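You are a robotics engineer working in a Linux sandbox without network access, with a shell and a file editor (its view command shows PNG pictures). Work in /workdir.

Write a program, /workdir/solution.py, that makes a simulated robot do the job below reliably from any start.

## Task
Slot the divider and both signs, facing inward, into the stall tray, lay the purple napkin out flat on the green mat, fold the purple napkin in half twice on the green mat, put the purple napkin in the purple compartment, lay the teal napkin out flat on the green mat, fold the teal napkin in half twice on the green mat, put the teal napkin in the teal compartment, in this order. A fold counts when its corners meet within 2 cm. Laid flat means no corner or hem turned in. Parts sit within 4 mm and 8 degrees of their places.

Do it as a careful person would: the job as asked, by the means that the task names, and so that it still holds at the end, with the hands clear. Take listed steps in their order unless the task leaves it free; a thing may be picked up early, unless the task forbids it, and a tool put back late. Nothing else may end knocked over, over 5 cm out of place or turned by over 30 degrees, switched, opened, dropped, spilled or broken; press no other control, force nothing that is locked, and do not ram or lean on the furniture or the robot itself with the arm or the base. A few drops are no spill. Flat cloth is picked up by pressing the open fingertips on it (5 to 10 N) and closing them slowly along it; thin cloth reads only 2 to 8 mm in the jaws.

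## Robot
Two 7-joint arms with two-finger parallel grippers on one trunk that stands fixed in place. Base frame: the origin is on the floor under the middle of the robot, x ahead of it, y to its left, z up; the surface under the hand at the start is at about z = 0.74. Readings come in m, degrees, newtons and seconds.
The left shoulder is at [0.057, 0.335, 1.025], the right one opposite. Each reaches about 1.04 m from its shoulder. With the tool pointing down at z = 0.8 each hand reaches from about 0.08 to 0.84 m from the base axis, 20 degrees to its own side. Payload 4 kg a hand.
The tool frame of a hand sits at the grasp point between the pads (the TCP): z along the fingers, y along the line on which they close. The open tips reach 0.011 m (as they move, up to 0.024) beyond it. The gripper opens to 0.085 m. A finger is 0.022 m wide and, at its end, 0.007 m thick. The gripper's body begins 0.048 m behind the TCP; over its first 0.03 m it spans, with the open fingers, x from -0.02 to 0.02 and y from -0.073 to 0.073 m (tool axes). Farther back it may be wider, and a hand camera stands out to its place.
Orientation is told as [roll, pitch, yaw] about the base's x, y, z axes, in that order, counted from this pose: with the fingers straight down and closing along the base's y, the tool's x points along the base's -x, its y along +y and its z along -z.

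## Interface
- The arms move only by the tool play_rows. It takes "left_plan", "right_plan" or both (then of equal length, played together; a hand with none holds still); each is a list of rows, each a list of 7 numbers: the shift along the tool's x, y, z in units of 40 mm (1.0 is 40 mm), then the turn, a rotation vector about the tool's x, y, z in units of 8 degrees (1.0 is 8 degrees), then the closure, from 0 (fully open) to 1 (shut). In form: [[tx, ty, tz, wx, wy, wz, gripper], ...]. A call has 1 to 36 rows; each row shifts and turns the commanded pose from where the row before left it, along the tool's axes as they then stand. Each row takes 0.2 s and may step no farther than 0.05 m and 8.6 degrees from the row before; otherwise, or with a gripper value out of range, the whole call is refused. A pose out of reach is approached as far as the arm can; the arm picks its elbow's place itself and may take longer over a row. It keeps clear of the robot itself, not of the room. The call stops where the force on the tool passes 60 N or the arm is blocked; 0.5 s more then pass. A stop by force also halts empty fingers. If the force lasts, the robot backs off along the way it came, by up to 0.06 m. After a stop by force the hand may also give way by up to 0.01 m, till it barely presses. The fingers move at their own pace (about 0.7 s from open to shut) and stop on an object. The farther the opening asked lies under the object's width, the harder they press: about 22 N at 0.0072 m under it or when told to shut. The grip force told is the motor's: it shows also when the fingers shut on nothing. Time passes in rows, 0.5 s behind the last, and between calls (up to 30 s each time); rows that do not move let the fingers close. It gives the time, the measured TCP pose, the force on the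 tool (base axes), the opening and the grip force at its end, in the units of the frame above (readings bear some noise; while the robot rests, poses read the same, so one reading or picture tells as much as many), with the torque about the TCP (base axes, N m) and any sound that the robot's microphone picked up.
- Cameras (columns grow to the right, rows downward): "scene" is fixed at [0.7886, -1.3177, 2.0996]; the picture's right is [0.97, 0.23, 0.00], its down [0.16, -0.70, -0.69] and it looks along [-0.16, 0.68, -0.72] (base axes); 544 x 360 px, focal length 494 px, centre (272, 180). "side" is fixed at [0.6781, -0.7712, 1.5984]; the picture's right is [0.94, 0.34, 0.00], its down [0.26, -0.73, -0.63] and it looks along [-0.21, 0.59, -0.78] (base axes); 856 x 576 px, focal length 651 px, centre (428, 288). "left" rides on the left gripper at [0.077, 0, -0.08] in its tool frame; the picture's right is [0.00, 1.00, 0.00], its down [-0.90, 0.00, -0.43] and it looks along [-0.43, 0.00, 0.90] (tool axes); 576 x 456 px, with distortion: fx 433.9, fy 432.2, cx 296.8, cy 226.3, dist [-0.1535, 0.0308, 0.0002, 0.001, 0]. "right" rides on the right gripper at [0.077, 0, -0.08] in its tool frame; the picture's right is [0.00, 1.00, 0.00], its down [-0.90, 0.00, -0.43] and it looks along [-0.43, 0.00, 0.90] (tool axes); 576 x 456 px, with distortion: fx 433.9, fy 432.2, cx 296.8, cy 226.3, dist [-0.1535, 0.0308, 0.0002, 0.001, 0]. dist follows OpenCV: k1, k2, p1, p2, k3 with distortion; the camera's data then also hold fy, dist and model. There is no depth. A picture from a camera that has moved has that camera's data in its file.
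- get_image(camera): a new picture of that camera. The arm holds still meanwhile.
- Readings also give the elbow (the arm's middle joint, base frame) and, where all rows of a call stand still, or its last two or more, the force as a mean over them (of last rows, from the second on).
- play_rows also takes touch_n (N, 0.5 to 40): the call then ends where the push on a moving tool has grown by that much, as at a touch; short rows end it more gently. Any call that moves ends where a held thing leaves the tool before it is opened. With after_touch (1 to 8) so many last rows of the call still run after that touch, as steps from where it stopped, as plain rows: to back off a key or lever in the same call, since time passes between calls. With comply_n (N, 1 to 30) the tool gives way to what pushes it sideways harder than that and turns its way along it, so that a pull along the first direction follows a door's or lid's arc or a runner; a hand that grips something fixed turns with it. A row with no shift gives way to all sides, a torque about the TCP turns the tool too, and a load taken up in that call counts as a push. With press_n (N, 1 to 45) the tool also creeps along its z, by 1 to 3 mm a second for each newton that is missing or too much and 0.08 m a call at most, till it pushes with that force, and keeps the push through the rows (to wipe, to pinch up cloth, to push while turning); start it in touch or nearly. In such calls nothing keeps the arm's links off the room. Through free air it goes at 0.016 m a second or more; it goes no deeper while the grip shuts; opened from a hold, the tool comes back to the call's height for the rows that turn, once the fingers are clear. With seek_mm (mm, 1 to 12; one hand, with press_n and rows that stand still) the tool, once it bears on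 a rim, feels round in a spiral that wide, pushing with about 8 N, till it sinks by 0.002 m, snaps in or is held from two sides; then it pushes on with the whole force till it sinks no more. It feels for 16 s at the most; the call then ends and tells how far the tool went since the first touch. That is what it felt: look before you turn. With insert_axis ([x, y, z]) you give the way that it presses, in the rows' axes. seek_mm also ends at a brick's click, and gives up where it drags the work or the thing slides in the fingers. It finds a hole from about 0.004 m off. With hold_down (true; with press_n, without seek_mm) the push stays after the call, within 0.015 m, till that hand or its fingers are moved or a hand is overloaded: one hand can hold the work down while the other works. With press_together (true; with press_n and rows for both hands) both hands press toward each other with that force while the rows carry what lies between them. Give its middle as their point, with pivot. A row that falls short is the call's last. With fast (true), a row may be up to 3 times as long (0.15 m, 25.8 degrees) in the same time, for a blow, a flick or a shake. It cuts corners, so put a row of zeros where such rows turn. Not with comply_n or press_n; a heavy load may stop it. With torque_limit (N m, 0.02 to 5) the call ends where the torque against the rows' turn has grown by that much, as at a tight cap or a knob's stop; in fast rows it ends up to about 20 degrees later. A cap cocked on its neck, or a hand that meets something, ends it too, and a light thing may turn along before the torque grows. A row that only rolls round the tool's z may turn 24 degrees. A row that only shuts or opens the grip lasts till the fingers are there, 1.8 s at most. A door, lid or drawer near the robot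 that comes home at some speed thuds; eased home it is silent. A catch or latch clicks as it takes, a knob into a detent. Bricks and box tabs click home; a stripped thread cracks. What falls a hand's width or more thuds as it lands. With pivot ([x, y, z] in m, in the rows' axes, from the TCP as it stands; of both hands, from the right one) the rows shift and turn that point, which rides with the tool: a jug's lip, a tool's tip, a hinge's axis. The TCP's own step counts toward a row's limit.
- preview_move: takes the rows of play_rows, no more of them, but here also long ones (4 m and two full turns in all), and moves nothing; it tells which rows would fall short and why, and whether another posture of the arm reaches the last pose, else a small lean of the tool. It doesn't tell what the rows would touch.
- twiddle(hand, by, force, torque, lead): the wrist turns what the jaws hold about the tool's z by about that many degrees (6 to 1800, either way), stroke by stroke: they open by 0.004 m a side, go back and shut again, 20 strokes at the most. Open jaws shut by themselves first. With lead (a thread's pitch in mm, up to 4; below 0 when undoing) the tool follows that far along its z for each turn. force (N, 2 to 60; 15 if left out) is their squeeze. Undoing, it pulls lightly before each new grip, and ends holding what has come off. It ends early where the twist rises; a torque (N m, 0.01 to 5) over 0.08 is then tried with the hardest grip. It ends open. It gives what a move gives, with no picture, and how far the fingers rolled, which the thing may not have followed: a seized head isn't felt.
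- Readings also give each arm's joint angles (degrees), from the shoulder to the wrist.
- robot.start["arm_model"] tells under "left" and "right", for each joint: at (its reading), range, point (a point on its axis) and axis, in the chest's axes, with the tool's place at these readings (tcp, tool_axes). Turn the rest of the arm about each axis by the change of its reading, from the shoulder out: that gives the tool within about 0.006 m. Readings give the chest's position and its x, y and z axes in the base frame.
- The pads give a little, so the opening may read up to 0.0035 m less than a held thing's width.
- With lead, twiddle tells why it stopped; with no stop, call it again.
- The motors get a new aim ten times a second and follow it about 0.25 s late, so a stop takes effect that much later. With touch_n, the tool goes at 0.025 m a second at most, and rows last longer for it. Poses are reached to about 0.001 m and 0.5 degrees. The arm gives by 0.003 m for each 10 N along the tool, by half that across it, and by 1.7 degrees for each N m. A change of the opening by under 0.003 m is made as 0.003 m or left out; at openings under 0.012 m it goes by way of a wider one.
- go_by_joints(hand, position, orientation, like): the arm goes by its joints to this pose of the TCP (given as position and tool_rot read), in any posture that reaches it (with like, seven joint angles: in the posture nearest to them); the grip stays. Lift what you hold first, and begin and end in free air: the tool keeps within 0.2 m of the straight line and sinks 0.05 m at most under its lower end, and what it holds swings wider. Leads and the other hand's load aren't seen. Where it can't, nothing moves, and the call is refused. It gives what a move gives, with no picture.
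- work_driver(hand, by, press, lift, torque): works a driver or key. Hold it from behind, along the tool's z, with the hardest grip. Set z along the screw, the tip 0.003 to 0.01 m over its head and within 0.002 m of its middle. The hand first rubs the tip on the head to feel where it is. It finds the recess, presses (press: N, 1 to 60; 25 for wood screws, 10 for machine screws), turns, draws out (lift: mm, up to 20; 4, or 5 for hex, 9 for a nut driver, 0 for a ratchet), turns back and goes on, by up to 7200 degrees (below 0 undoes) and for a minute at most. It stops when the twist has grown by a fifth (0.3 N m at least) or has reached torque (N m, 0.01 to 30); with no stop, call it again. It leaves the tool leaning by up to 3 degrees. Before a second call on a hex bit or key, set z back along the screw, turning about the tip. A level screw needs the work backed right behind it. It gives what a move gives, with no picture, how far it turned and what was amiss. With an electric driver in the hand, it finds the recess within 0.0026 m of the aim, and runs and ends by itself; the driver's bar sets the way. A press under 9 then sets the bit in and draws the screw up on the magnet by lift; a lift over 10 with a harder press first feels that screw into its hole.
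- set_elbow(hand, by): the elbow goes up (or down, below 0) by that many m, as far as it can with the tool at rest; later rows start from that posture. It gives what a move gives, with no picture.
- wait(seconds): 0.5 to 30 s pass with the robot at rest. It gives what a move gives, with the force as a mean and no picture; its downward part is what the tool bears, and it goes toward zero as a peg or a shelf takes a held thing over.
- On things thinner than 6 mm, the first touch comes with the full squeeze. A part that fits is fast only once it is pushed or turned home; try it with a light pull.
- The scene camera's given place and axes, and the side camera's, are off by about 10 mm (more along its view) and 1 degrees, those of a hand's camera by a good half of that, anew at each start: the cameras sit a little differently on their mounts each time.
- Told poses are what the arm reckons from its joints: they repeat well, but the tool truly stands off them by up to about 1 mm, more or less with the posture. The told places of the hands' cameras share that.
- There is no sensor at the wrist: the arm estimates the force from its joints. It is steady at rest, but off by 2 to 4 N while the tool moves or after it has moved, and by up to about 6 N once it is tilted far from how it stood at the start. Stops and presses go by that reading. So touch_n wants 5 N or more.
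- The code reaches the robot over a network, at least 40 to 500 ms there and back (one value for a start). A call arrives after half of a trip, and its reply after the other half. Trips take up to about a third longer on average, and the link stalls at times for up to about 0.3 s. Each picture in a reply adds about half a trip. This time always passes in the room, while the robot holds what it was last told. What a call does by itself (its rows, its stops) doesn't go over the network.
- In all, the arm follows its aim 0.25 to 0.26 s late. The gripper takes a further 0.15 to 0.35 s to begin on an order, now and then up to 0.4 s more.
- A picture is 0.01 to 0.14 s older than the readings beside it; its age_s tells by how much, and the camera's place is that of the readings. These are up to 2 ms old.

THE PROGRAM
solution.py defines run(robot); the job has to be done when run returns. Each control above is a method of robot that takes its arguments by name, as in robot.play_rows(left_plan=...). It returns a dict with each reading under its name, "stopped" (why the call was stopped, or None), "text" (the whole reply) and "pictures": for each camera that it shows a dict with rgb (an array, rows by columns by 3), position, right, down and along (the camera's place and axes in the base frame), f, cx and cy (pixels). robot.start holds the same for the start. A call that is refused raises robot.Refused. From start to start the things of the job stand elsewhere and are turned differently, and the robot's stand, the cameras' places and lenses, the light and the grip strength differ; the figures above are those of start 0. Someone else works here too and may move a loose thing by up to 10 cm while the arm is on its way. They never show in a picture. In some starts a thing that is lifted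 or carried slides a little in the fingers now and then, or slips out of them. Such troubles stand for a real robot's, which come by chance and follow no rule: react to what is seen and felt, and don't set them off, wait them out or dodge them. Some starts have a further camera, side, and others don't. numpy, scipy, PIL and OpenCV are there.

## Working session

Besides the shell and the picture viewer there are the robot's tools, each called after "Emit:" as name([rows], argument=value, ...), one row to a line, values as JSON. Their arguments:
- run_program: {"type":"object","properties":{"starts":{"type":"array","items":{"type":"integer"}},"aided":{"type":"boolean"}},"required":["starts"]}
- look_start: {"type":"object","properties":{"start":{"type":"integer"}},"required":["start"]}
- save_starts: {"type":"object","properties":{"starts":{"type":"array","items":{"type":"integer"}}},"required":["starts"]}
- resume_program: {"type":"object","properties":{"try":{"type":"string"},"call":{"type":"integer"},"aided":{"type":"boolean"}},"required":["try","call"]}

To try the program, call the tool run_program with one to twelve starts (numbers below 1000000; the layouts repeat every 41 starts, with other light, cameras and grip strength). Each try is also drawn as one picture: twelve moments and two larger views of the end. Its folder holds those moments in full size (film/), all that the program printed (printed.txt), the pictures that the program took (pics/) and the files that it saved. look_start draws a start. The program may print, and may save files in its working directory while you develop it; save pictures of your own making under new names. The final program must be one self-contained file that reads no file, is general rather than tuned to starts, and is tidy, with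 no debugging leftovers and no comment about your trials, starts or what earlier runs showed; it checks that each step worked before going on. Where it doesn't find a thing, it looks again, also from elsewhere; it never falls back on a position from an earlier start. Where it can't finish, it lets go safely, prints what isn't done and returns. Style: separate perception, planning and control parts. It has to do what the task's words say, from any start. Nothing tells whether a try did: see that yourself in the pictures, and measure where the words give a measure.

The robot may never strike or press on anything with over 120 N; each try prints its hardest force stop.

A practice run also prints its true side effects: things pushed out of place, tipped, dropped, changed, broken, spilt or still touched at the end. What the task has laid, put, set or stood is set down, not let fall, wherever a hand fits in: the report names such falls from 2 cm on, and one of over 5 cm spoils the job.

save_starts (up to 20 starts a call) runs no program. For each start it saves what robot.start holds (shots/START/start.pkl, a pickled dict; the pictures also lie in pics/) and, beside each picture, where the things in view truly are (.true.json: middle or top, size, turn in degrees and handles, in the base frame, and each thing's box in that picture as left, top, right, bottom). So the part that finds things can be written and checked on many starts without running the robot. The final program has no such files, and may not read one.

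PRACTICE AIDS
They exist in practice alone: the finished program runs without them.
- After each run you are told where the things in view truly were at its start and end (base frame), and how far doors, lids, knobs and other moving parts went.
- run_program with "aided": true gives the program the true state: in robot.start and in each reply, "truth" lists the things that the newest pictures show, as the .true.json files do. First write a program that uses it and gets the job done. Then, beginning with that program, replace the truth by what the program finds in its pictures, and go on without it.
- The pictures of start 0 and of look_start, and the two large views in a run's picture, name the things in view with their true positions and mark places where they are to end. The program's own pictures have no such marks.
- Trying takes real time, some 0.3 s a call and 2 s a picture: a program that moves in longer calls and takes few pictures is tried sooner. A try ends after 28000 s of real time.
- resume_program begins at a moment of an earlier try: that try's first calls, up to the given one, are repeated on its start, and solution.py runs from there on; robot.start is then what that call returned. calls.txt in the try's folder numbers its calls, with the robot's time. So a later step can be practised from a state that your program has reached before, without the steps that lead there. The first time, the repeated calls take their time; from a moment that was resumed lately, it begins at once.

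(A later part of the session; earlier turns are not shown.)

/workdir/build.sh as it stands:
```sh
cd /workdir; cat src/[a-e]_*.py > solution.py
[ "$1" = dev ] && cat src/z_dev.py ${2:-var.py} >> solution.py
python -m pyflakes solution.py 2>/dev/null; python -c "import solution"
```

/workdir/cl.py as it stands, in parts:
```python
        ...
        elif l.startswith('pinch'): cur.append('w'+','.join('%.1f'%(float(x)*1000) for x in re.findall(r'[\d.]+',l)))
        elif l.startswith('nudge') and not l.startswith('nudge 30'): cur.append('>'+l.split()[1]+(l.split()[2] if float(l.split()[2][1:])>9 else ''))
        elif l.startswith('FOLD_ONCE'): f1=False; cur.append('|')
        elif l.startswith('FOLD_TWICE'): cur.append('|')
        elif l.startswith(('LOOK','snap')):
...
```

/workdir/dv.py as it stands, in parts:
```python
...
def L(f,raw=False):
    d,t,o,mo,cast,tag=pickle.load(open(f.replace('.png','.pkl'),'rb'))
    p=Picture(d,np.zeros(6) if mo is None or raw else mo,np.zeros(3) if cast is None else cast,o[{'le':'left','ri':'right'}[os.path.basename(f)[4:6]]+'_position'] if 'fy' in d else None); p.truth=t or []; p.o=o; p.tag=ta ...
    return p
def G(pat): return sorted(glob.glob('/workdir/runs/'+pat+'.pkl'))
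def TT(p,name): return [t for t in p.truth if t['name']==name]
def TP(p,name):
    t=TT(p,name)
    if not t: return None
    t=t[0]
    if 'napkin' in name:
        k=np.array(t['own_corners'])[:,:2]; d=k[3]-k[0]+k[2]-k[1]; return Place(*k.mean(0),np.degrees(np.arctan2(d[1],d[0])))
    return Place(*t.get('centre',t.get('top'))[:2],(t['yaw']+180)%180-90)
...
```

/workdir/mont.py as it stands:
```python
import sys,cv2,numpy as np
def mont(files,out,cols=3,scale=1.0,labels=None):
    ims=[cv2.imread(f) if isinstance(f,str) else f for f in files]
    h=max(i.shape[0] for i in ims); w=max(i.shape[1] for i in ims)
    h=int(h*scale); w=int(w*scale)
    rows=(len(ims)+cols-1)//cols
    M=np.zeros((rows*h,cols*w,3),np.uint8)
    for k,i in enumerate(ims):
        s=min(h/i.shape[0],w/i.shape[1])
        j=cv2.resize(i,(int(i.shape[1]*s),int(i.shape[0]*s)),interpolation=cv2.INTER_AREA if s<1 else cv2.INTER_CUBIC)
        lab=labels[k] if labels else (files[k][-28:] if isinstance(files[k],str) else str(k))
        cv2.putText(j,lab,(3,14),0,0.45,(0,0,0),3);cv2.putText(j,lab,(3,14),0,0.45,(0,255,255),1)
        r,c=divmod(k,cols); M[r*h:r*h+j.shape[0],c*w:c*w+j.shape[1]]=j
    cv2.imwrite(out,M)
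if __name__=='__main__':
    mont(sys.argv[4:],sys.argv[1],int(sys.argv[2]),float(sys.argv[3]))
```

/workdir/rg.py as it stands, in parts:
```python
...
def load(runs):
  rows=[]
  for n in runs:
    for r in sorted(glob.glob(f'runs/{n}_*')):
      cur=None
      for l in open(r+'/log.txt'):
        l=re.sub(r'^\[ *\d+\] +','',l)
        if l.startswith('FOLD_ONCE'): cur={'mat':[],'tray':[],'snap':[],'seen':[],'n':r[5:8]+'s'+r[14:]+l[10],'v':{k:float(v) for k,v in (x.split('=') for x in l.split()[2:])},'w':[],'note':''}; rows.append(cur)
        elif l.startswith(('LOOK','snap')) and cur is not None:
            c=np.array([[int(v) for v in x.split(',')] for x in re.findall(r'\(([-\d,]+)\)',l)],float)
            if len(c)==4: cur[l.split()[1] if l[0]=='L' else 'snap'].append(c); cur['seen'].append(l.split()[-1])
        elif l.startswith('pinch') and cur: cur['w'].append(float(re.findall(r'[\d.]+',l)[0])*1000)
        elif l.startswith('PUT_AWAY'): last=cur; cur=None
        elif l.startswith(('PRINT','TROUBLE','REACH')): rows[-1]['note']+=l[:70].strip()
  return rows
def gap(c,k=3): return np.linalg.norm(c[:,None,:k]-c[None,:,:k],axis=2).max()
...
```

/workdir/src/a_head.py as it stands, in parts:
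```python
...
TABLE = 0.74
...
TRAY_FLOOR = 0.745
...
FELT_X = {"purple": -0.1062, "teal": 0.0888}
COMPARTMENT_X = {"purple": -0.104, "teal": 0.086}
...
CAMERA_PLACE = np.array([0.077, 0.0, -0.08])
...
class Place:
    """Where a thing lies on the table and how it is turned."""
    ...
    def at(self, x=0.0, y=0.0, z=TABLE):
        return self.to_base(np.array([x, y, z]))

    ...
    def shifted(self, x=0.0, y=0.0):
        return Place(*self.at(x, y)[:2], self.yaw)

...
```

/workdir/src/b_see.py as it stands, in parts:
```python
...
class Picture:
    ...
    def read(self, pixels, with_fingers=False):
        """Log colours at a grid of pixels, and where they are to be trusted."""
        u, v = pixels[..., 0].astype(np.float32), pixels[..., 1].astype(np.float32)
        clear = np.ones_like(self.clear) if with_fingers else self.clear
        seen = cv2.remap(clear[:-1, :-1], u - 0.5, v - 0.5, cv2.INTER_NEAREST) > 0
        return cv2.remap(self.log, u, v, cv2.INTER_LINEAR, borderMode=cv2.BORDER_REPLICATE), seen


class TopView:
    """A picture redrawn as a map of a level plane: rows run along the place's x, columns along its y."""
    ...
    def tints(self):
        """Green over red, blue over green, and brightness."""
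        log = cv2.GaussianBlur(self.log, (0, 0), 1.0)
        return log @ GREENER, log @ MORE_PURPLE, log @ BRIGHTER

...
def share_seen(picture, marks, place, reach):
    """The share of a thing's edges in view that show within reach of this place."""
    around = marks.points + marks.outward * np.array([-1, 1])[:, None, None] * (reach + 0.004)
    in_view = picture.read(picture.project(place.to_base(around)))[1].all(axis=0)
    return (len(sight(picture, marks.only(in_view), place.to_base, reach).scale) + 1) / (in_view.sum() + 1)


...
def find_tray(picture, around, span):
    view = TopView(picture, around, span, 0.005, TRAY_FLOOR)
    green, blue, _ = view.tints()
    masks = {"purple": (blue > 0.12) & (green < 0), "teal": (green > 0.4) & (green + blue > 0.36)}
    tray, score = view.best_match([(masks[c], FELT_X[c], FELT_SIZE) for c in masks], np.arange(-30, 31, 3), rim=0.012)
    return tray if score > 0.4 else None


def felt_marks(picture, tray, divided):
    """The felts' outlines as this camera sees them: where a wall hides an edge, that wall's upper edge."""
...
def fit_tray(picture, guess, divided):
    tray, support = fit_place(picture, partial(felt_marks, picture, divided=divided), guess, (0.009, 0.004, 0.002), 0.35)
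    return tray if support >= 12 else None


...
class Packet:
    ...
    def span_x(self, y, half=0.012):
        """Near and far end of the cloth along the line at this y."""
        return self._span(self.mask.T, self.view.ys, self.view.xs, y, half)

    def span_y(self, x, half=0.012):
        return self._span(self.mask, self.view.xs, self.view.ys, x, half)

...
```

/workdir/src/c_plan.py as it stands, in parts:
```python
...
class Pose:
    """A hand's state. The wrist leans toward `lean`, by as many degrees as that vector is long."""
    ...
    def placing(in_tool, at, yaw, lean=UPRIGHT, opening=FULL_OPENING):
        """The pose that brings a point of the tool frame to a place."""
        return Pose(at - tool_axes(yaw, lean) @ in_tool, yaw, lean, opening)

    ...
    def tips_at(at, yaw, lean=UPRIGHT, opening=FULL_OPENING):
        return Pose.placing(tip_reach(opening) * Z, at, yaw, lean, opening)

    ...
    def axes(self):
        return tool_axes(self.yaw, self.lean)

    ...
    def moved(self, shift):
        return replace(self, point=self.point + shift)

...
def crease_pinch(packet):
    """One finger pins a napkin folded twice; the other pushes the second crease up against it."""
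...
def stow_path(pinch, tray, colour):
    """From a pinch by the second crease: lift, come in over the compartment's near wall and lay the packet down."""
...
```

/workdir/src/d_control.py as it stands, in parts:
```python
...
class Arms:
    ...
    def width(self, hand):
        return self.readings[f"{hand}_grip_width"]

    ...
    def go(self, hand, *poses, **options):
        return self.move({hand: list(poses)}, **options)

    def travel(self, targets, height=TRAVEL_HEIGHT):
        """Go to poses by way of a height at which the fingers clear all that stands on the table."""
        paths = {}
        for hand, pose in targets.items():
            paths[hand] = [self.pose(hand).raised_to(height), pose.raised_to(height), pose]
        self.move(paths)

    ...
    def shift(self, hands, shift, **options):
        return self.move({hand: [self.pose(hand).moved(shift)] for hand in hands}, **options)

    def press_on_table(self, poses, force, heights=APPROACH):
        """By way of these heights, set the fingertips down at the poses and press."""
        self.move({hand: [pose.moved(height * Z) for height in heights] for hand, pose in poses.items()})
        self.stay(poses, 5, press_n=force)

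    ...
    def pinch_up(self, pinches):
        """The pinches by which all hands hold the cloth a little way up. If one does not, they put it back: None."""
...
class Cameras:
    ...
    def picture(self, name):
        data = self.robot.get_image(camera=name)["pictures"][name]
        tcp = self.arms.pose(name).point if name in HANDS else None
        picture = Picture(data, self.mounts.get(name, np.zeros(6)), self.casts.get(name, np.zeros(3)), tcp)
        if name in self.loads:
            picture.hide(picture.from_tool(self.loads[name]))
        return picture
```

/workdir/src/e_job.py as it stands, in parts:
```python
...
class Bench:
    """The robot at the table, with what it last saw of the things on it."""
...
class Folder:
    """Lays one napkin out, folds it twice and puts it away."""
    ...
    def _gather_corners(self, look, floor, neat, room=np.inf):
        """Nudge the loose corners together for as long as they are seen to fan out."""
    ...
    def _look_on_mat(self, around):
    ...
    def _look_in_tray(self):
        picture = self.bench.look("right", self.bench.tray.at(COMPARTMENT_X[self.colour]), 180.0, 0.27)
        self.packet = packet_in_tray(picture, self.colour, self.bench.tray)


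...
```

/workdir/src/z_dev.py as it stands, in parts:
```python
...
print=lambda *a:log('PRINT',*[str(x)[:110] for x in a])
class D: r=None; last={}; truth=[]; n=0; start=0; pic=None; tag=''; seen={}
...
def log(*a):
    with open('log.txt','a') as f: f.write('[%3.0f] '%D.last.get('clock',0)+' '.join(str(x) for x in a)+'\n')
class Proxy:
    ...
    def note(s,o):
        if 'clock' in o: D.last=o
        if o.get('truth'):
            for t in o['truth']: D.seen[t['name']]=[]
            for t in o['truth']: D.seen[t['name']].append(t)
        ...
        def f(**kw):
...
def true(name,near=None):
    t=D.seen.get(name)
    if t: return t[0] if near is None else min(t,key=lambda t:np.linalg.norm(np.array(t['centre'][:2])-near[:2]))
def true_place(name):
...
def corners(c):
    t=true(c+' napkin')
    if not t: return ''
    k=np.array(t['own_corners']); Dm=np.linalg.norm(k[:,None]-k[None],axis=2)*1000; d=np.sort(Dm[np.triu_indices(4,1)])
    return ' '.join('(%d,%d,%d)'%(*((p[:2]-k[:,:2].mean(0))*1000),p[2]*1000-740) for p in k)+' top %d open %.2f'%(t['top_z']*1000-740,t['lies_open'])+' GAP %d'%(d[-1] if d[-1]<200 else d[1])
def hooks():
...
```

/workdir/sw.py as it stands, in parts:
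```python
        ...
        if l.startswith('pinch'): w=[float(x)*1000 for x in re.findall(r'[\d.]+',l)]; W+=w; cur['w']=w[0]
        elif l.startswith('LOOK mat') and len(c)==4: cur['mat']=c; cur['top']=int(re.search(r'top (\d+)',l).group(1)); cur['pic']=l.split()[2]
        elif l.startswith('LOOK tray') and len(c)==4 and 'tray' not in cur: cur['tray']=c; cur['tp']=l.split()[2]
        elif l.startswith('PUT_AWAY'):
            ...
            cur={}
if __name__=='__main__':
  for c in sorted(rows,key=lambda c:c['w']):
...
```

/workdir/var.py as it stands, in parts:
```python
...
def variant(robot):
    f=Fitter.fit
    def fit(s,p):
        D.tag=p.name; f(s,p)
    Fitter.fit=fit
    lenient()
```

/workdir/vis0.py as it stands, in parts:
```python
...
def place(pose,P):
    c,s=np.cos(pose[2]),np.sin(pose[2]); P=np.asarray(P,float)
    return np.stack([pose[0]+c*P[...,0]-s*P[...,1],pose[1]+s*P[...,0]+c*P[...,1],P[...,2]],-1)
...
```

```bash
cd /workdir; python mont.py m.png 3 0.9 runs/051_start75/028_*.png runs/051_start75/030_*.png runs/051_start74/028_*.png runs/051_start72/188_*.png runs/051_start72/204_*.png runs/051_start76/218_*.png; cat dv.py
```

```text
import sys,time,os,pickle,glob
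exec(open('/workdir/src/a_head.py').read()+open('/workdir/src/b_see.py').read()+open('/workdir/src/c_plan.py').read())
from mont import mont
np.set_printoptions(suppress=True,linewidth=200,precision=1)
def L(f,raw=False):
    d,t,o,mo,cast,tag=pickle.load(open(f.replace('.png','.pkl'),'rb'))
    p=Picture(d,np.zeros(6) if mo is None or raw else mo,np.zeros(3) if cast is None else cast,o[{'le':'left','ri':'right'}[os.path.basename(f)[4:6]]+'_position'] if 'fy' in d else None); p.truth=t or []; p.o=o; p.tag=tag; p.f=f
    return p
def G(pat): return sorted(glob.glob('/workdir/runs/'+pat+'.pkl'))
def TT(p,name): return [t for t in p.truth if t['name']==name]
def TP(p,name):
    t=TT(p,name)
    if not t: return None
    t=t[0]
    if 'napkin' in name:
        k=np.array(t['own_corners'])[:,:2]; d=k[3]-k[0]+k[2]-k[1]; return Place(*k.mean(0),np.degrees(np.arctan2(d[1],d[0])))
    return Place(*t.get('centre',t.get('top'))[:2],(t['yaw']+180)%180-90)
def perr(p,t): return None if p is None else np.array([(p.x-t.x)*1000,(p.y-t.y)*1000,p.yaw-t.yaw])
def draw(p,sets=(),z=1,gain=1):
    im=cv2.resize(np.clip(p.rgb[...,::-1]*gain,0,255).astype(np.uint8),None,fx=z,fy=z,interpolation=cv2.INTER_CUBIC)
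    for pts,c in sets:
        for u in pts: cv2.circle(im,tuple(int(round(v)) for v in (u+0.5)*z-0.5),1,c,-1)
    return im
_cal={}
def LC(f):
    """with a fresh calibration"""
    p=L(f); r=os.path.dirname(f); h=os.path.basename(f)[4:6]
    if h in('le','ri'):
        if (r,h) not in _cal:
            ps=[L(g,1) for g in sorted(glob.glob(r+f'/*{h}_calib*.pkl'))[:4]]; _cal[r,h]=calibrate(ps[:3],ps[3],TP(ps[1],'green mat'),0.0853)[0]
        p.set_mount(_cal[r,h])
    return p
def TB(p):
    if TT(p,'sign block'): return TP(p,'sign block')
    sg=[t for t in TT(p,'stall sign') if abs(t['foot_top_z'][0]-0.746)<0.002 and t['tilt']<5]
    t=max(sg,key=lambda t:t['centre'][1]); return Place(*t['centre'][:2],t['yaw']+90).shifted(0.022,-0.048)
```

View /workdir/m.png

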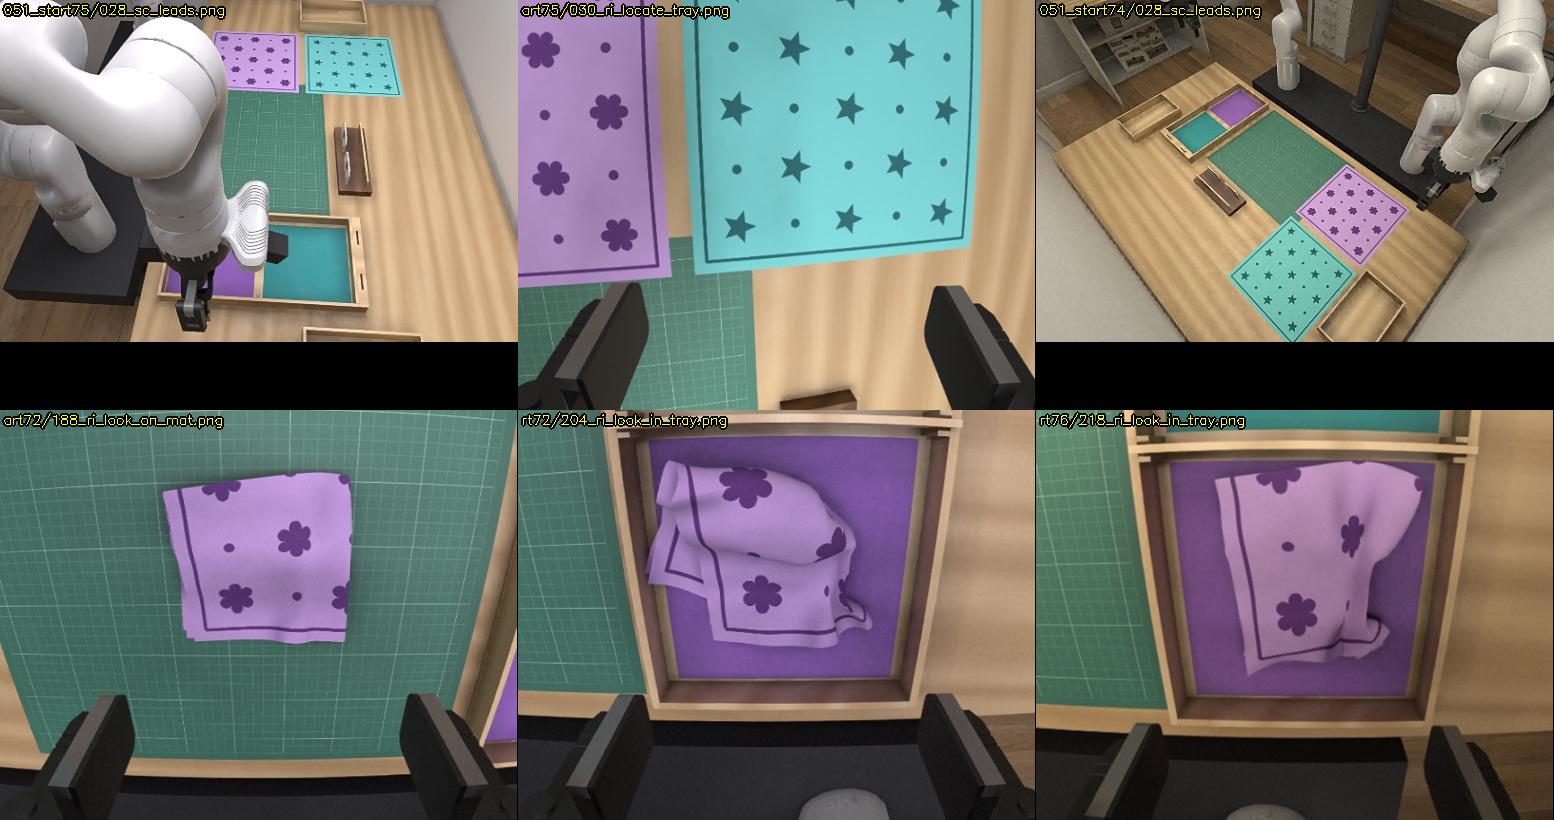

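```bash
cd /workdir; cat > t_tr.py <<'E'
from dv import *
from multiprocessing import Pool
def one(f):
    p=L(f); T=TP(p,'stall tray'); o={}
    if T:
        v=TopView(p,T.shifted(FELT_X['teal']),(0.12,0.12),0.005,TRAY_FLOOR); g,b,br=v.tints()
        if v.seen.mean()>0.3: o['felt']=[np.median(x[v.seen]) for x in(g,b,br)]
        if 'locate_tray' in f:
            dv=TT(p,'plywood divider'); dv=bool(dv) and np.linalg.norm(np.array(dv[0]['centre'][:2])-T.at()[:2])<0.03
            fit=fit_tray(p,T,dv)
            if fit: o['share']=share_seen(p,felt_marks(p,fit,dv),fit,0.004)
    N=TT(p,'teal napkin') and TT(p,'teal napkin')[0]['lies_open']>0.9 and TP(p,'teal napkin')
    if N:
        v=TopView(p,N,(0.2,0.2),0.005); g,b,br=v.tints()
        if v.seen.mean()>0.3: o['nap']=[np.median(x[v.seen]) for x in(g,b,br)]
    return f,o
fs=G('051*/*_sc_leads')+G('045*/*_sc_leads')+G('051*/*_si_set_up')+G('045*/*_si_set_up')+[f for f in G('051*/*locate_tray')+G('045*/*locate_tray')+G('051*/*look_at_napkin') if 'start75' not in f]
R=Pool(12).map(one,fs)
np.set_printoptions(precision=2)
for k in('felt','nap'):
  for cam in(('sc','si'),('le','ri')):
    A=np.array([o[k] for f,o in R if k in o and os.path.basename(f)[4:6] in cam]); print(k,cam,len(A)); print(np.percentile(A,(0,5,50,95,100),axis=0).T)
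S=sorted((o['share'],f[14:]) for f,o in R if 'share' in o); print(len(S),S[:6],S[len(S)//2])
p=L(G('051_start75/030*')[0]); r=find_tray(p,Place(0.53,0.24),(0.7,0.7)); f=fit_tray(p,r,False); print(r,f,f and share_seen(p,felt_marks(p,f,False),f,0.004))
E
python t_tr.py
```

```text
felt ('sc', 'si') 90
[[-0.07  0.63  0.69  0.75  0.8 ]
 [-0.12 -0.07 -0.02  0.01  0.06]
 [ 3.47  4.54  4.87  5.01  5.04]]
felt ('le', 'ri') 159
[[ 0.7   0.7   0.71  0.72  0.73]
 [-0.04 -0.04 -0.03 -0.03 -0.02]
 [ 4.42  4.57  4.75  4.93  5.05]]
nap ('sc', 'si') 92
[[-0.1   0.23  0.46  0.5   0.56]
 [-0.1  -0.09 -0.03 -0.    0.04]
 [ 4.37  4.93  5.19  5.34  5.37]]
nap ('le', 'ri') 47
[[ 0.47  0.48  0.48  0.49  0.49]
 [-0.05 -0.05 -0.05 -0.04 -0.04]
 [ 4.91  4.97  5.17  5.3   5.35]]
137 [(np.float64(0.981042654028436), '051_start72/264_ri_locate_tray.pkl'), (np.float64(0.9897435897435898), '051_start69/030_ri_locate_tray.pkl'), (np.float64(0.9903381642512077), '051_start68/140_ri_locate_tray.pkl'), (np.float64(0.993421052631579), '045_start65/029_ri_locate_tray.pkl'), (np.float64(0.9951456310679612), '051_start68/109_ri_locate_tray.pkl'), (np.float64(0.9951456310679612), '051_start73/030_ri_locate_tray.pkl')] (np.float64(1.0), '051_start68/030_ri_locate_tray.pkl')
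Place(x=np.float64(0.535), y=np.float64(0.24), yaw=np.float64(0.0)) Place(x=np.float64(0.5284858772334176), y=np.float64(0.2355808461671272), yaw=np.float64(0.015798348815581224)) 0.5393258426966292
```

```bash
cd /workdir; python - <<'E'
p='src/b_see.py'; s=open(p).read()
s=s.replace('''"teal": (green > 0.4) & (green + blue > 0.36)}''','''"teal": green > 0.57}''')
s=s.replace('''    return tray if support >= 12 else None
''','''    return tray if support >= 12 and share_seen(picture, felt_marks(picture, tray, divided), tray, 0.004) > 0.75 else None
''')
open(p,'w').write(s)
E
cat > f2w.py <<'E'
from rg import *
import re
rows=[]
for n in sys.argv[1:]:
  for r in sorted(glob.glob(f'runs/{n}_*')):
    cur=None
    if not os.path.exists(r+'/log.txt'): continue
    for l in open(r+'/log.txt'):
        l=re.sub(r'^\[ *\d+\] +','',l); c=np.array([[int(v) for v in x.split(',')] for x in re.findall(r'\(([-\d,]+)\)',l)],float)
        if l.startswith('FOLD_ONCE'): cur=dict(n=r[5:8]+'s'+r[14:]+l[10],st=2,jog=0,ws=[],r=r)
        if not cur: continue
        if l.startswith('pinch'):
            w=float(re.findall(r'[\d.]+',l)[0])*1000
            if cur['st']==2: cur['w2']=w
            else: cur['ws'].append(w)
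        elif l.startswith('nudge') and not l.startswith('nudge 30') and cur['st']==2: cur['jog']=1
        elif l.startswith('LOOK mat') and len(c)==4:
            cur['mat']=c
            if 'm0' not in cur: cur['m0']=c; cur['top']=int(re.search(r'top (\d+)',l).group(1)); cur['pic']=l.split()[2]
        elif l.startswith('LOOK tray') and len(c)==4: cur.setdefault('tray',c); cur['end']=c; cur.setdefault('tp',l.split()[2])
        elif l.startswith('FOLD_TWICE'): cur['st']=3
        elif l.startswith('PUT_AWAY'):
            if 'tray' in cur and 'm0' in cur and cur['ws']: rows.append(cur)
            cur=None
if __name__=='__main__':
  for lo,hi in((0,1.75),(1.75,2.15),(2.15,2.6),(2.6,9)):
    R=[c for c in rows if lo<c['w2']<hi]
    if R: print(lo,hi,len(R),'top',np.percentile([c['top'] for c in R],(10,50,90)),'matgap',np.percentile([gap(c['m0']) for c in R],(10,50,90)),'thin',sum(c['ws'][0]<1.8 for c in R),'tray',np.percentile([gap(c['tray']) for c in R],(10,50,90)),'>28:',[(c['n'],c['jog'],round(gap(c['tray']))) for c in R if gap(c['tray'])>28])
  for j in(0,1):
    R=[c for c in rows if c['jog']==j]; print('jog',j,len(R),sorted(round(gap(c['tray'])) for c in R)[-22:])
E
python f2w.py 034 040 041 043 045 051; cat rg.py | head -30; grep -n "def \|^[A-Z]" v33.py v31.py | head -60
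```

```text
import glob,re,sys,numpy as np
np.set_printoptions(suppress=True,precision=1,linewidth=200)
def load(runs):
  rows=[]
  for n in runs:
    for r in sorted(glob.glob(f'runs/{n}_*')):
      cur=None
      for l in open(r+'/log.txt'):
        l=re.sub(r'^\[ *\d+\] +','',l)
        if l.startswith('FOLD_ONCE'): cur={'mat':[],'tray':[],'snap':[],'seen':[],'n':r[5:8]+'s'+r[14:]+l[10],'v':{k:float(v) for k,v in (x.split('=') for x in l.split()[2:])},'w':[],'note':''}; rows.append(cur)
        elif l.startswith(('LOOK','snap')) and cur is not None:
            c=np.array([[int(v) for v in x.split(',')] for x in re.findall(r'\(([-\d,]+)\)',l)],float)
            if len(c)==4: cur[l.split()[1] if l[0]=='L' else 'snap'].append(c); cur['seen'].append(l.split()[-1])
        elif l.startswith('pinch') and cur: cur['w'].append(float(re.findall(r'[\d.]+',l)[0])*1000)
        elif l.startswith('PUT_AWAY'): last=cur; cur=None
        elif l.startswith(('PRINT','TROUBLE','REACH')): rows[-1]['note']+=l[:70].strip()
  return rows
def gap(c,k=3): return np.linalg.norm(c[:,None,:k]-c[None,:,:k],axis=2).max()
f=lambda c:''.join('(%d,%d,%d)'%tuple(p) for p in c)
def comp(c): return np.r_[(c[0]-c[1])[:2],((c[2]+c[3]-c[0]-c[1])/2)[:2],(c[3]-c[2])[:2],gap(c)]
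def reg(rows,get,keys,cov=None,lim=45):
    R=[r for r in rows if get(r) is not None and gap(get(r))<lim]
    Y=np.array([comp(get(r)) for r in R]); A=np.array([[r['v'][k] for k in keys] for r in R]); lo,hi=A.min(0),A.max(0); A=(A-(lo+hi)/2)/((hi-lo)/2)
    if cov: A=np.c_[A,[cov(r) for r in R]]
    A=np.c_[np.ones(len(R)),A]; B=np.linalg.lstsq(A,Y,rcond=None)[0]; sd=np.sqrt(((Y-A@B)**2).sum(0)/(len(R)-A.shape[1]))
    print('n',len(R),'   c0-c1 x,y | in-out x,y | c3-c2 x,y | gap')
    for k,b in zip(['mean']+['%s %g..%g'%x for x in zip(keys,lo,hi)]+['cov']*9,B): print('%-12s'%k,b)
    print('%-12s'%'sd',sd,'se',(sd/np.sqrt(len(R))).round(1))
def show(name,cs):
    cs=np.array(cs); g=np.array([gap(c) for c in cs]); ok=cs[g<45]
v33.py:1:STARTS=[1,2,3,4,5,6,7,8,13,15,18,37]
v33.py:2:def fold_twice(self):
v33.py:20:def gather(self,g):
v33.py:40:def lay_plain(self,paths):
v33.py:42:def variant(robot):
v33.py:45:    def both(s):
v31.py:1:STARTS=[1,2,3,4,5,6,7,8,13,15,18,37,9,10,11,12,14,16,17,19,20,21,22,23]
v31.py:2:def fold_twice(self):
v31.py:10:    def at(h,z=0.0,o=None):
v31.py:42:def put_away(self):
v31.py:60:        def pose(s,z,o=0.0): return Pose.tips_at(tray.to_base(np.array([cx,0,TABLE+z])+d*s),tray.yaw+225,22*tray.axes@d,o)
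v31.py:64:        def pose(y,z,o=0.0): return Pose.tips_at(tray.at(cx-0.002,y,TABLE+z),tray.yaw+180,-25*tray.axes[:,1],o)
v31.py:70:def variant(robot):Traceback (most recent call last):
  File "/workdir/f2w.py", line 7, in <module>
    if not os.path.exists(r+'/log.txt'): continue
           ^^
NameError: name 'os' is not defined. Did you forget to import 'os'?
```

```bash
cd /workdir; sed -i 's/^import re$/import re,os/' f2w.py; python f2w.py 034 040 041 043 045 051; sed -n 42,70p v31.py; python cl.py 031 1 | grep -E "^[A-Z0-9]*c| c " | cut -c1-260 | head -12
```

```text
1.75 2.15 76 top [16. 21. 28.] matgap [ 6.2 10.9 17.2] thin 19 tray [ 8.2 14.8 29.7] >28: [('034s6t', 1, 94), ('043s15t', 0, 45), ('043s4p', 0, 35), ('045s56p', 0, 64), ('045s62t', 1, 43), ('051s72p', 0, 71), ('051s74p', 0, 32), ('051s76p', 1, 41)]
2.15 2.6 37 top [16.  19.  27.6] matgap [ 6.4 10.7 18.2] thin 2 tray [ 7.5 14.2 22.7] >28: [('045s62p', 0, 31)]
2.6 9 2 top [19.1 19.5 19.9] matgap [14.  28.2 42.4] thin 0 tray [14.6 24.6 34.5] >28: [('045s60t', 1, 37)]
jog 0 77 [19, 19, 19, 19, 20, 20, 20, 20, 22, 22, 22, 22, 24, 25, 27, 28, 31, 32, 35, 45, 64, 71]
jog 1 38 [15, 15, 16, 17, 17, 17, 17, 18, 18, 19, 20, 20, 20, 23, 23, 25, 26, 27, 37, 41, 43, 94]
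def put_away(self):
    bench,arms=self.bench,self.arms; v=self.v=pick2(self,'lmc','GHIX'); tray=bench.tray; cx=COMPARTMENT_X[self.colour]
    place = self.packet.place; near,far=self.packet.span_x(0.0); x = near + 0.066; edge=self.packet.span_y(x)[0]; ref=place.at(near,edge+0.135)
    if v=='c':
        d=np.array([1,-1,0])/2**.5; w=0.044
        xx=self.packet.span_x(edge+0.03,0.008)[1]; yy=self.packet.span_y(xx-0.03,0.008)[0]
        pinch=Pose.tips_at(place.to_base(np.array([xx,yy,TABLE])-d*(w/2+0.002)),place.yaw+225,opening=w)
    else:
        w,off={'l':(.04,.008),'m':(.036,.006)}[v]
        pinch = Pose.tips_at(place.at(x, edge-off+w/2), place.yaw + 180, opening=w)
    arms.travel({"right": pinch.moved(0.04 * Z)}); arms.press_on_table({"right": pinch}, 10)
    if v=='m':
        h=arms.pose('right'); ws=list(np.arange(w-0.006,0.003,-0.006))+[0]*5; lag=[w]+ws
        arms.go('right',h,h,*[h.opened(a).moved(place.axes[:,1]*(w-b)/2) for a,b in zip(ws,lag)],press_n=10); log('   pinch',[arms.width('right')])
        pinch=pinch.moved(place.axes[:,1]*w/2)
    else: arms.pinch(['right'],10,0.085)
    snap2(self,'stowpinch','right',ref)
    if v=='c':
        def pose(s,z,o=0.0): return Pose.tips_at(tray.to_base(np.array([cx,0,TABLE+z])+d*s),tray.yaw+225,22*tray.axes@d,o)
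        arms.go('right',pinch.opened(0.0).moved(0.06*Z-0.01*d),pinch.opened(0.0).moved(0.225*Z-0.12*d),step=0.015); arms.go('right',pose(-0.17,0.20),step=0.02); snap2(self,'stowhang','right',arms.pose('right').tips)
        arms.go('right',pose(-0.11,0.18),pose(-0.03,0.11),pose(0.045,0.05),pose(0.07,0.014),step=0.012); down=pose(0.07,0.014,CLOTH_RELEASE)
    else:
        def pose(y,z,o=0.0): return Pose.tips_at(tray.at(cx-0.002,y,TABLE+z),tray.yaw+180,-25*tray.axes[:,1],o)
        y0=tray.to_own(pinch.point)[1]
        arms.go('right',pinch.opened(0.0).moved(0.02*Z),pose(0.125,0.06),pose(0.07,0.062),step=0.012); snap2(self,'stowhang','right',arms.pose('right').tips-0.066*X)
        arms.go('right',pose(0.02,0.045),pose(-0.035,0.03),pose(-0.052,0.014),step=0.012); down=pose(-0.052,0.014,CLOTH_RELEASE)
    arms.go('right',down, down.moved(-0.045 * down.axes[:, 2]),step=0.007)
    bench.look("right", bench.tray.at(COMPARTMENT_X[self.colour]), 180.0, 0.3)
def variant(robot):
```

```bash
cd /workdir; cat > vr.py <<'E'
import glob
SRC={56:('045','purple',81),62:('045','teal',184),72:('051','purple',188),76:('051','purple',202),74:('051','purple',0)}
def resumed(robot):
    hooks(); D.start=int(os.getcwd().split('start')[-1].split('_')[0]); r=Proxy(robot); b=Bench(r); run_,col,call=SRC[D.start]
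    last=lambda w:pickle.load(open([f for f in sorted(glob.glob('/workdir/runs/%s_start%d/*ri_%s.pkl'%(run_,D.start,w))) if int(os.path.basename(f)[:3])<=call][-1],'rb'))
    _,t,_,mo,ca,_=last('look_on_mat'); b.cameras.mounts['right'],b.cameras.casts['right']=mo,ca
    r.note({'truth':last('locate_tray')[1]}); r.note({'truth':t})
    b.tray=true_place('stall tray'); b.mat=true_place('green mat'); s=Folder(b,col)
    k=np.array(true(col+' napkin')['centre']); s._look_on_mat(Place(*k[:2]))
    return b,s
def pic(s,what): s.cameras.picture('right'); log('  snap',what,D.pic[:3],corners(s.colour),s.arms.width('right'))
def variants():
    """the next untried entry of plan.txt for this start"""
    done=[open(f).read().strip() for f in glob.glob('/workdir/runs/*_start%d/variant.txt'%D.start)]
    v=next(l.strip() for l in open('/workdir/plan.txt') if l.strip() not in done); open('variant.txt','w').write(v); log('VARIANT',v)
    return dict(x.split('=') for x in v.split())
E
cat > v47.py <<'E'
def run(robot):
    try:
        b,s=resumed(robot); a=b.arms; v=variants(); g=lambda k,d:float(v.get(k,d)); P=s.packet
        global STOW_INSET,STOW_DEPTH
        STOW_INSET,STOW_DEPTH=g('si',58)/1000,g('sd',40)/1000
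        if 'view' in v:
            for yaw,lean,at in((40,(-15,0,0),(-0.05,-0.05)),(270,(0,-35,0),(0,-0.05))):
                pose=Pose.placing(CAMERA_PLACE+0.2*np.array([-0.31,0,0.95]),P.place.at(*at),yaw,np.array(lean,float))
                a.travel({'right':pose}); pic(s,'view')
        if 'flat' in v:
            near,far=P.span_x(-0.03)
            for x in [float(x)/1000 for x in v['flat'].split(',')]:
                y=P.span_y(near+x)[0]+g('fy',10)/1000; pose=Pose.tips_at(P.place.at(near+x,y),P.place.yaw+270,opening=g('fo',16)/1000)
                a.travel({'right':pose.moved(0.04*Z)},height=0.8); a.press_on_table({'right':pose},g('ff',12)); a.shift(['right'],0.04*Z,step=0.015)
            s._look_on_mat(P.place)
        pinch=crease_pinch(s.packet); pinch=replace(pinch,force=g('f',10),pace=g('pace',6)/1000,all_layers=g('again',0)/1000)
        if 'nopin' in v: pinch=replace(pinch,pin=np.zeros(3))
        a.travel({'right':pinch.start.moved(0.04*Z)})
        pinch=a.pinch_up({'right':pinch})['right']; pic(s,'pinched')
        if 'quick' in v: return
        st=stow_path(pinch,b.tray,s.colour)
        if 'low' in v:
            def pose(y,h,o=0.0): return Pose.tips_at(b.tray.at(COMPARTMENT_X[s.colour]+STOW_INSET-0.055,y+pinch.extra,TABLE+h),b.tray.yaw+172,b.tray.axes@[5.0,-18.0,0.0],o)
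            h=g('low',62)/1000; st=[([pose(0.14,h)],0.012),([pose(0.07,h),pose(0.02,0.048),pose(-0.031,0.034),pose(-0.046,0.014)],0.012),st[-1]]
        for i,(ps,k) in enumerate(st):
            a.go('right',*ps,step=k)
            if i==0: pic(s,'hang')
        s._look_in_tray()
        if 'jog' in v: s._gather_corners(s._look_in_tray,TRAY_FLOOR,neat=0.011,room=0.089)
    except Exception: log(traceback.format_exc()[-900:])
E
cat > plan.txt <<'E'
view=1 quick=1
flat=58,96,20 quick=1
sd=52 quick=1
pace=85 quick=1
si=100 quick=1
low=62
E
cat vc.py vr.py v47.py > var.py; ./build.sh dev; cat > rl.sh <<'E'
# logs of the last N runs
for r in $(ls -d runs/* | tail -${1:-4}); do echo "== ${r:5}"; cut -c6-170 $r/log.txt | sed 's/^ *//' | tail -n +2; done
E
```

```text
(no output)
```

Emit:
resume_program(try="051_start72", call=188, aided=true)

```text
start 72: the program ran to its end; ended at 409 s after 13 calls; force stops 0; side effects: wn purple napkin is still touched; picture: runs/052_start72/film.png
truly, at the start (base frame, m): plywood divider middle [0.662, 0.005, 0.767], turned -90.0 degrees; stall sign middle [0.618, 0.053, 0.776], turned -90.0 degrees; stall sign middle [0.618, -0.043, 0.776], turned -90.0 degrees; purple napkin middle [0.37, 0.39, 0.74], its own corners [[0.23, 0.53, 0.74], [0.23, 0.25, 0.74], [0.51, 0.25, 0.74], [0.51, 0.53, 0.74]], 100% lying open; green mat top [0.4, 0.065, 0.74], turned -90.0 degrees; purple compartment top [0.331, -0.27, 0.745], turned -90.0 degrees; teal napkin middle [0.67, 0.39, 0.74], its own corners [[0.53, 0.53, 0.74], [0.53, 0.25, 0.74], [0.81, 0.25, 0.74], [0.81, 0.53, 0.74]], 100% lying open; teal compartment top [0.522, -0.27, 0.745], turned -90.0 degrees; stall tray middle [0.435, -0.27, 0.757],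 turned -90.0 degrees
truly, at the end (base frame, m): plywood divider middle [0.426, -0.27, 0.767], turned -90.0 degrees; stall sign middle [0.629, -0.221, 0.79], turned -90.0 degrees; stall sign middle [0.629, -0.318, 0.79], turned -89.0 degrees; purple napkin middle [0.433, 0.037, 0.755], its own corners [[0.36, 0.084, 0.741], [0.367, 0.088, 0.74], [0.365, 0.094, 0.741], [0.372, 0.096, 0.741]], 20% lying open; green mat top [0.4, 0.065, 0.74], turned -90.0 degrees; purple compartment top [0.331, -0.27, 0.745], turned -90.0 degrees; teal napkin middle [0.67, 0.39, 0.74], its own corners [[0.53, 0.53, 0.74], [0.53, 0.25, 0.74], [0.81, 0.25, 0.74], [0.81, 0.53, 0.74]], 100% lying open; teal compartment top [0.522, -0.27, 0.745], turned -90.0 degrees; sign block middle [0.64, 0.005, 0.75], turned -90.0 degrees; stall tray middle [0.435, -0.27, 0.757], turned -90.0 degrees
```

```bash
cd /workdir; bash rl.sh 1; python mont.py m.png 2 1.0 $(ls -d runs/*|tail -1)/0*.png
```

```text
== 052_start72
VARIANT view=1 quick=1
snap view 004 (-4,-4,1) (0,-2,0) (-1,2,1) (6,4,1) top 28 open 0.25 GAP 14 0.0851
snap view 007 (-4,-4,1) (0,-2,0) (-1,2,1) (6,4,1) top 28 open 0.25 GAP 14 0.0851
pinch [0.0015]
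snap pinched 013 (-6,-5,1) (1,-3,0) (-1,3,0) (6,6,0) top 58 open 0.20 GAP 17 0.0015
```

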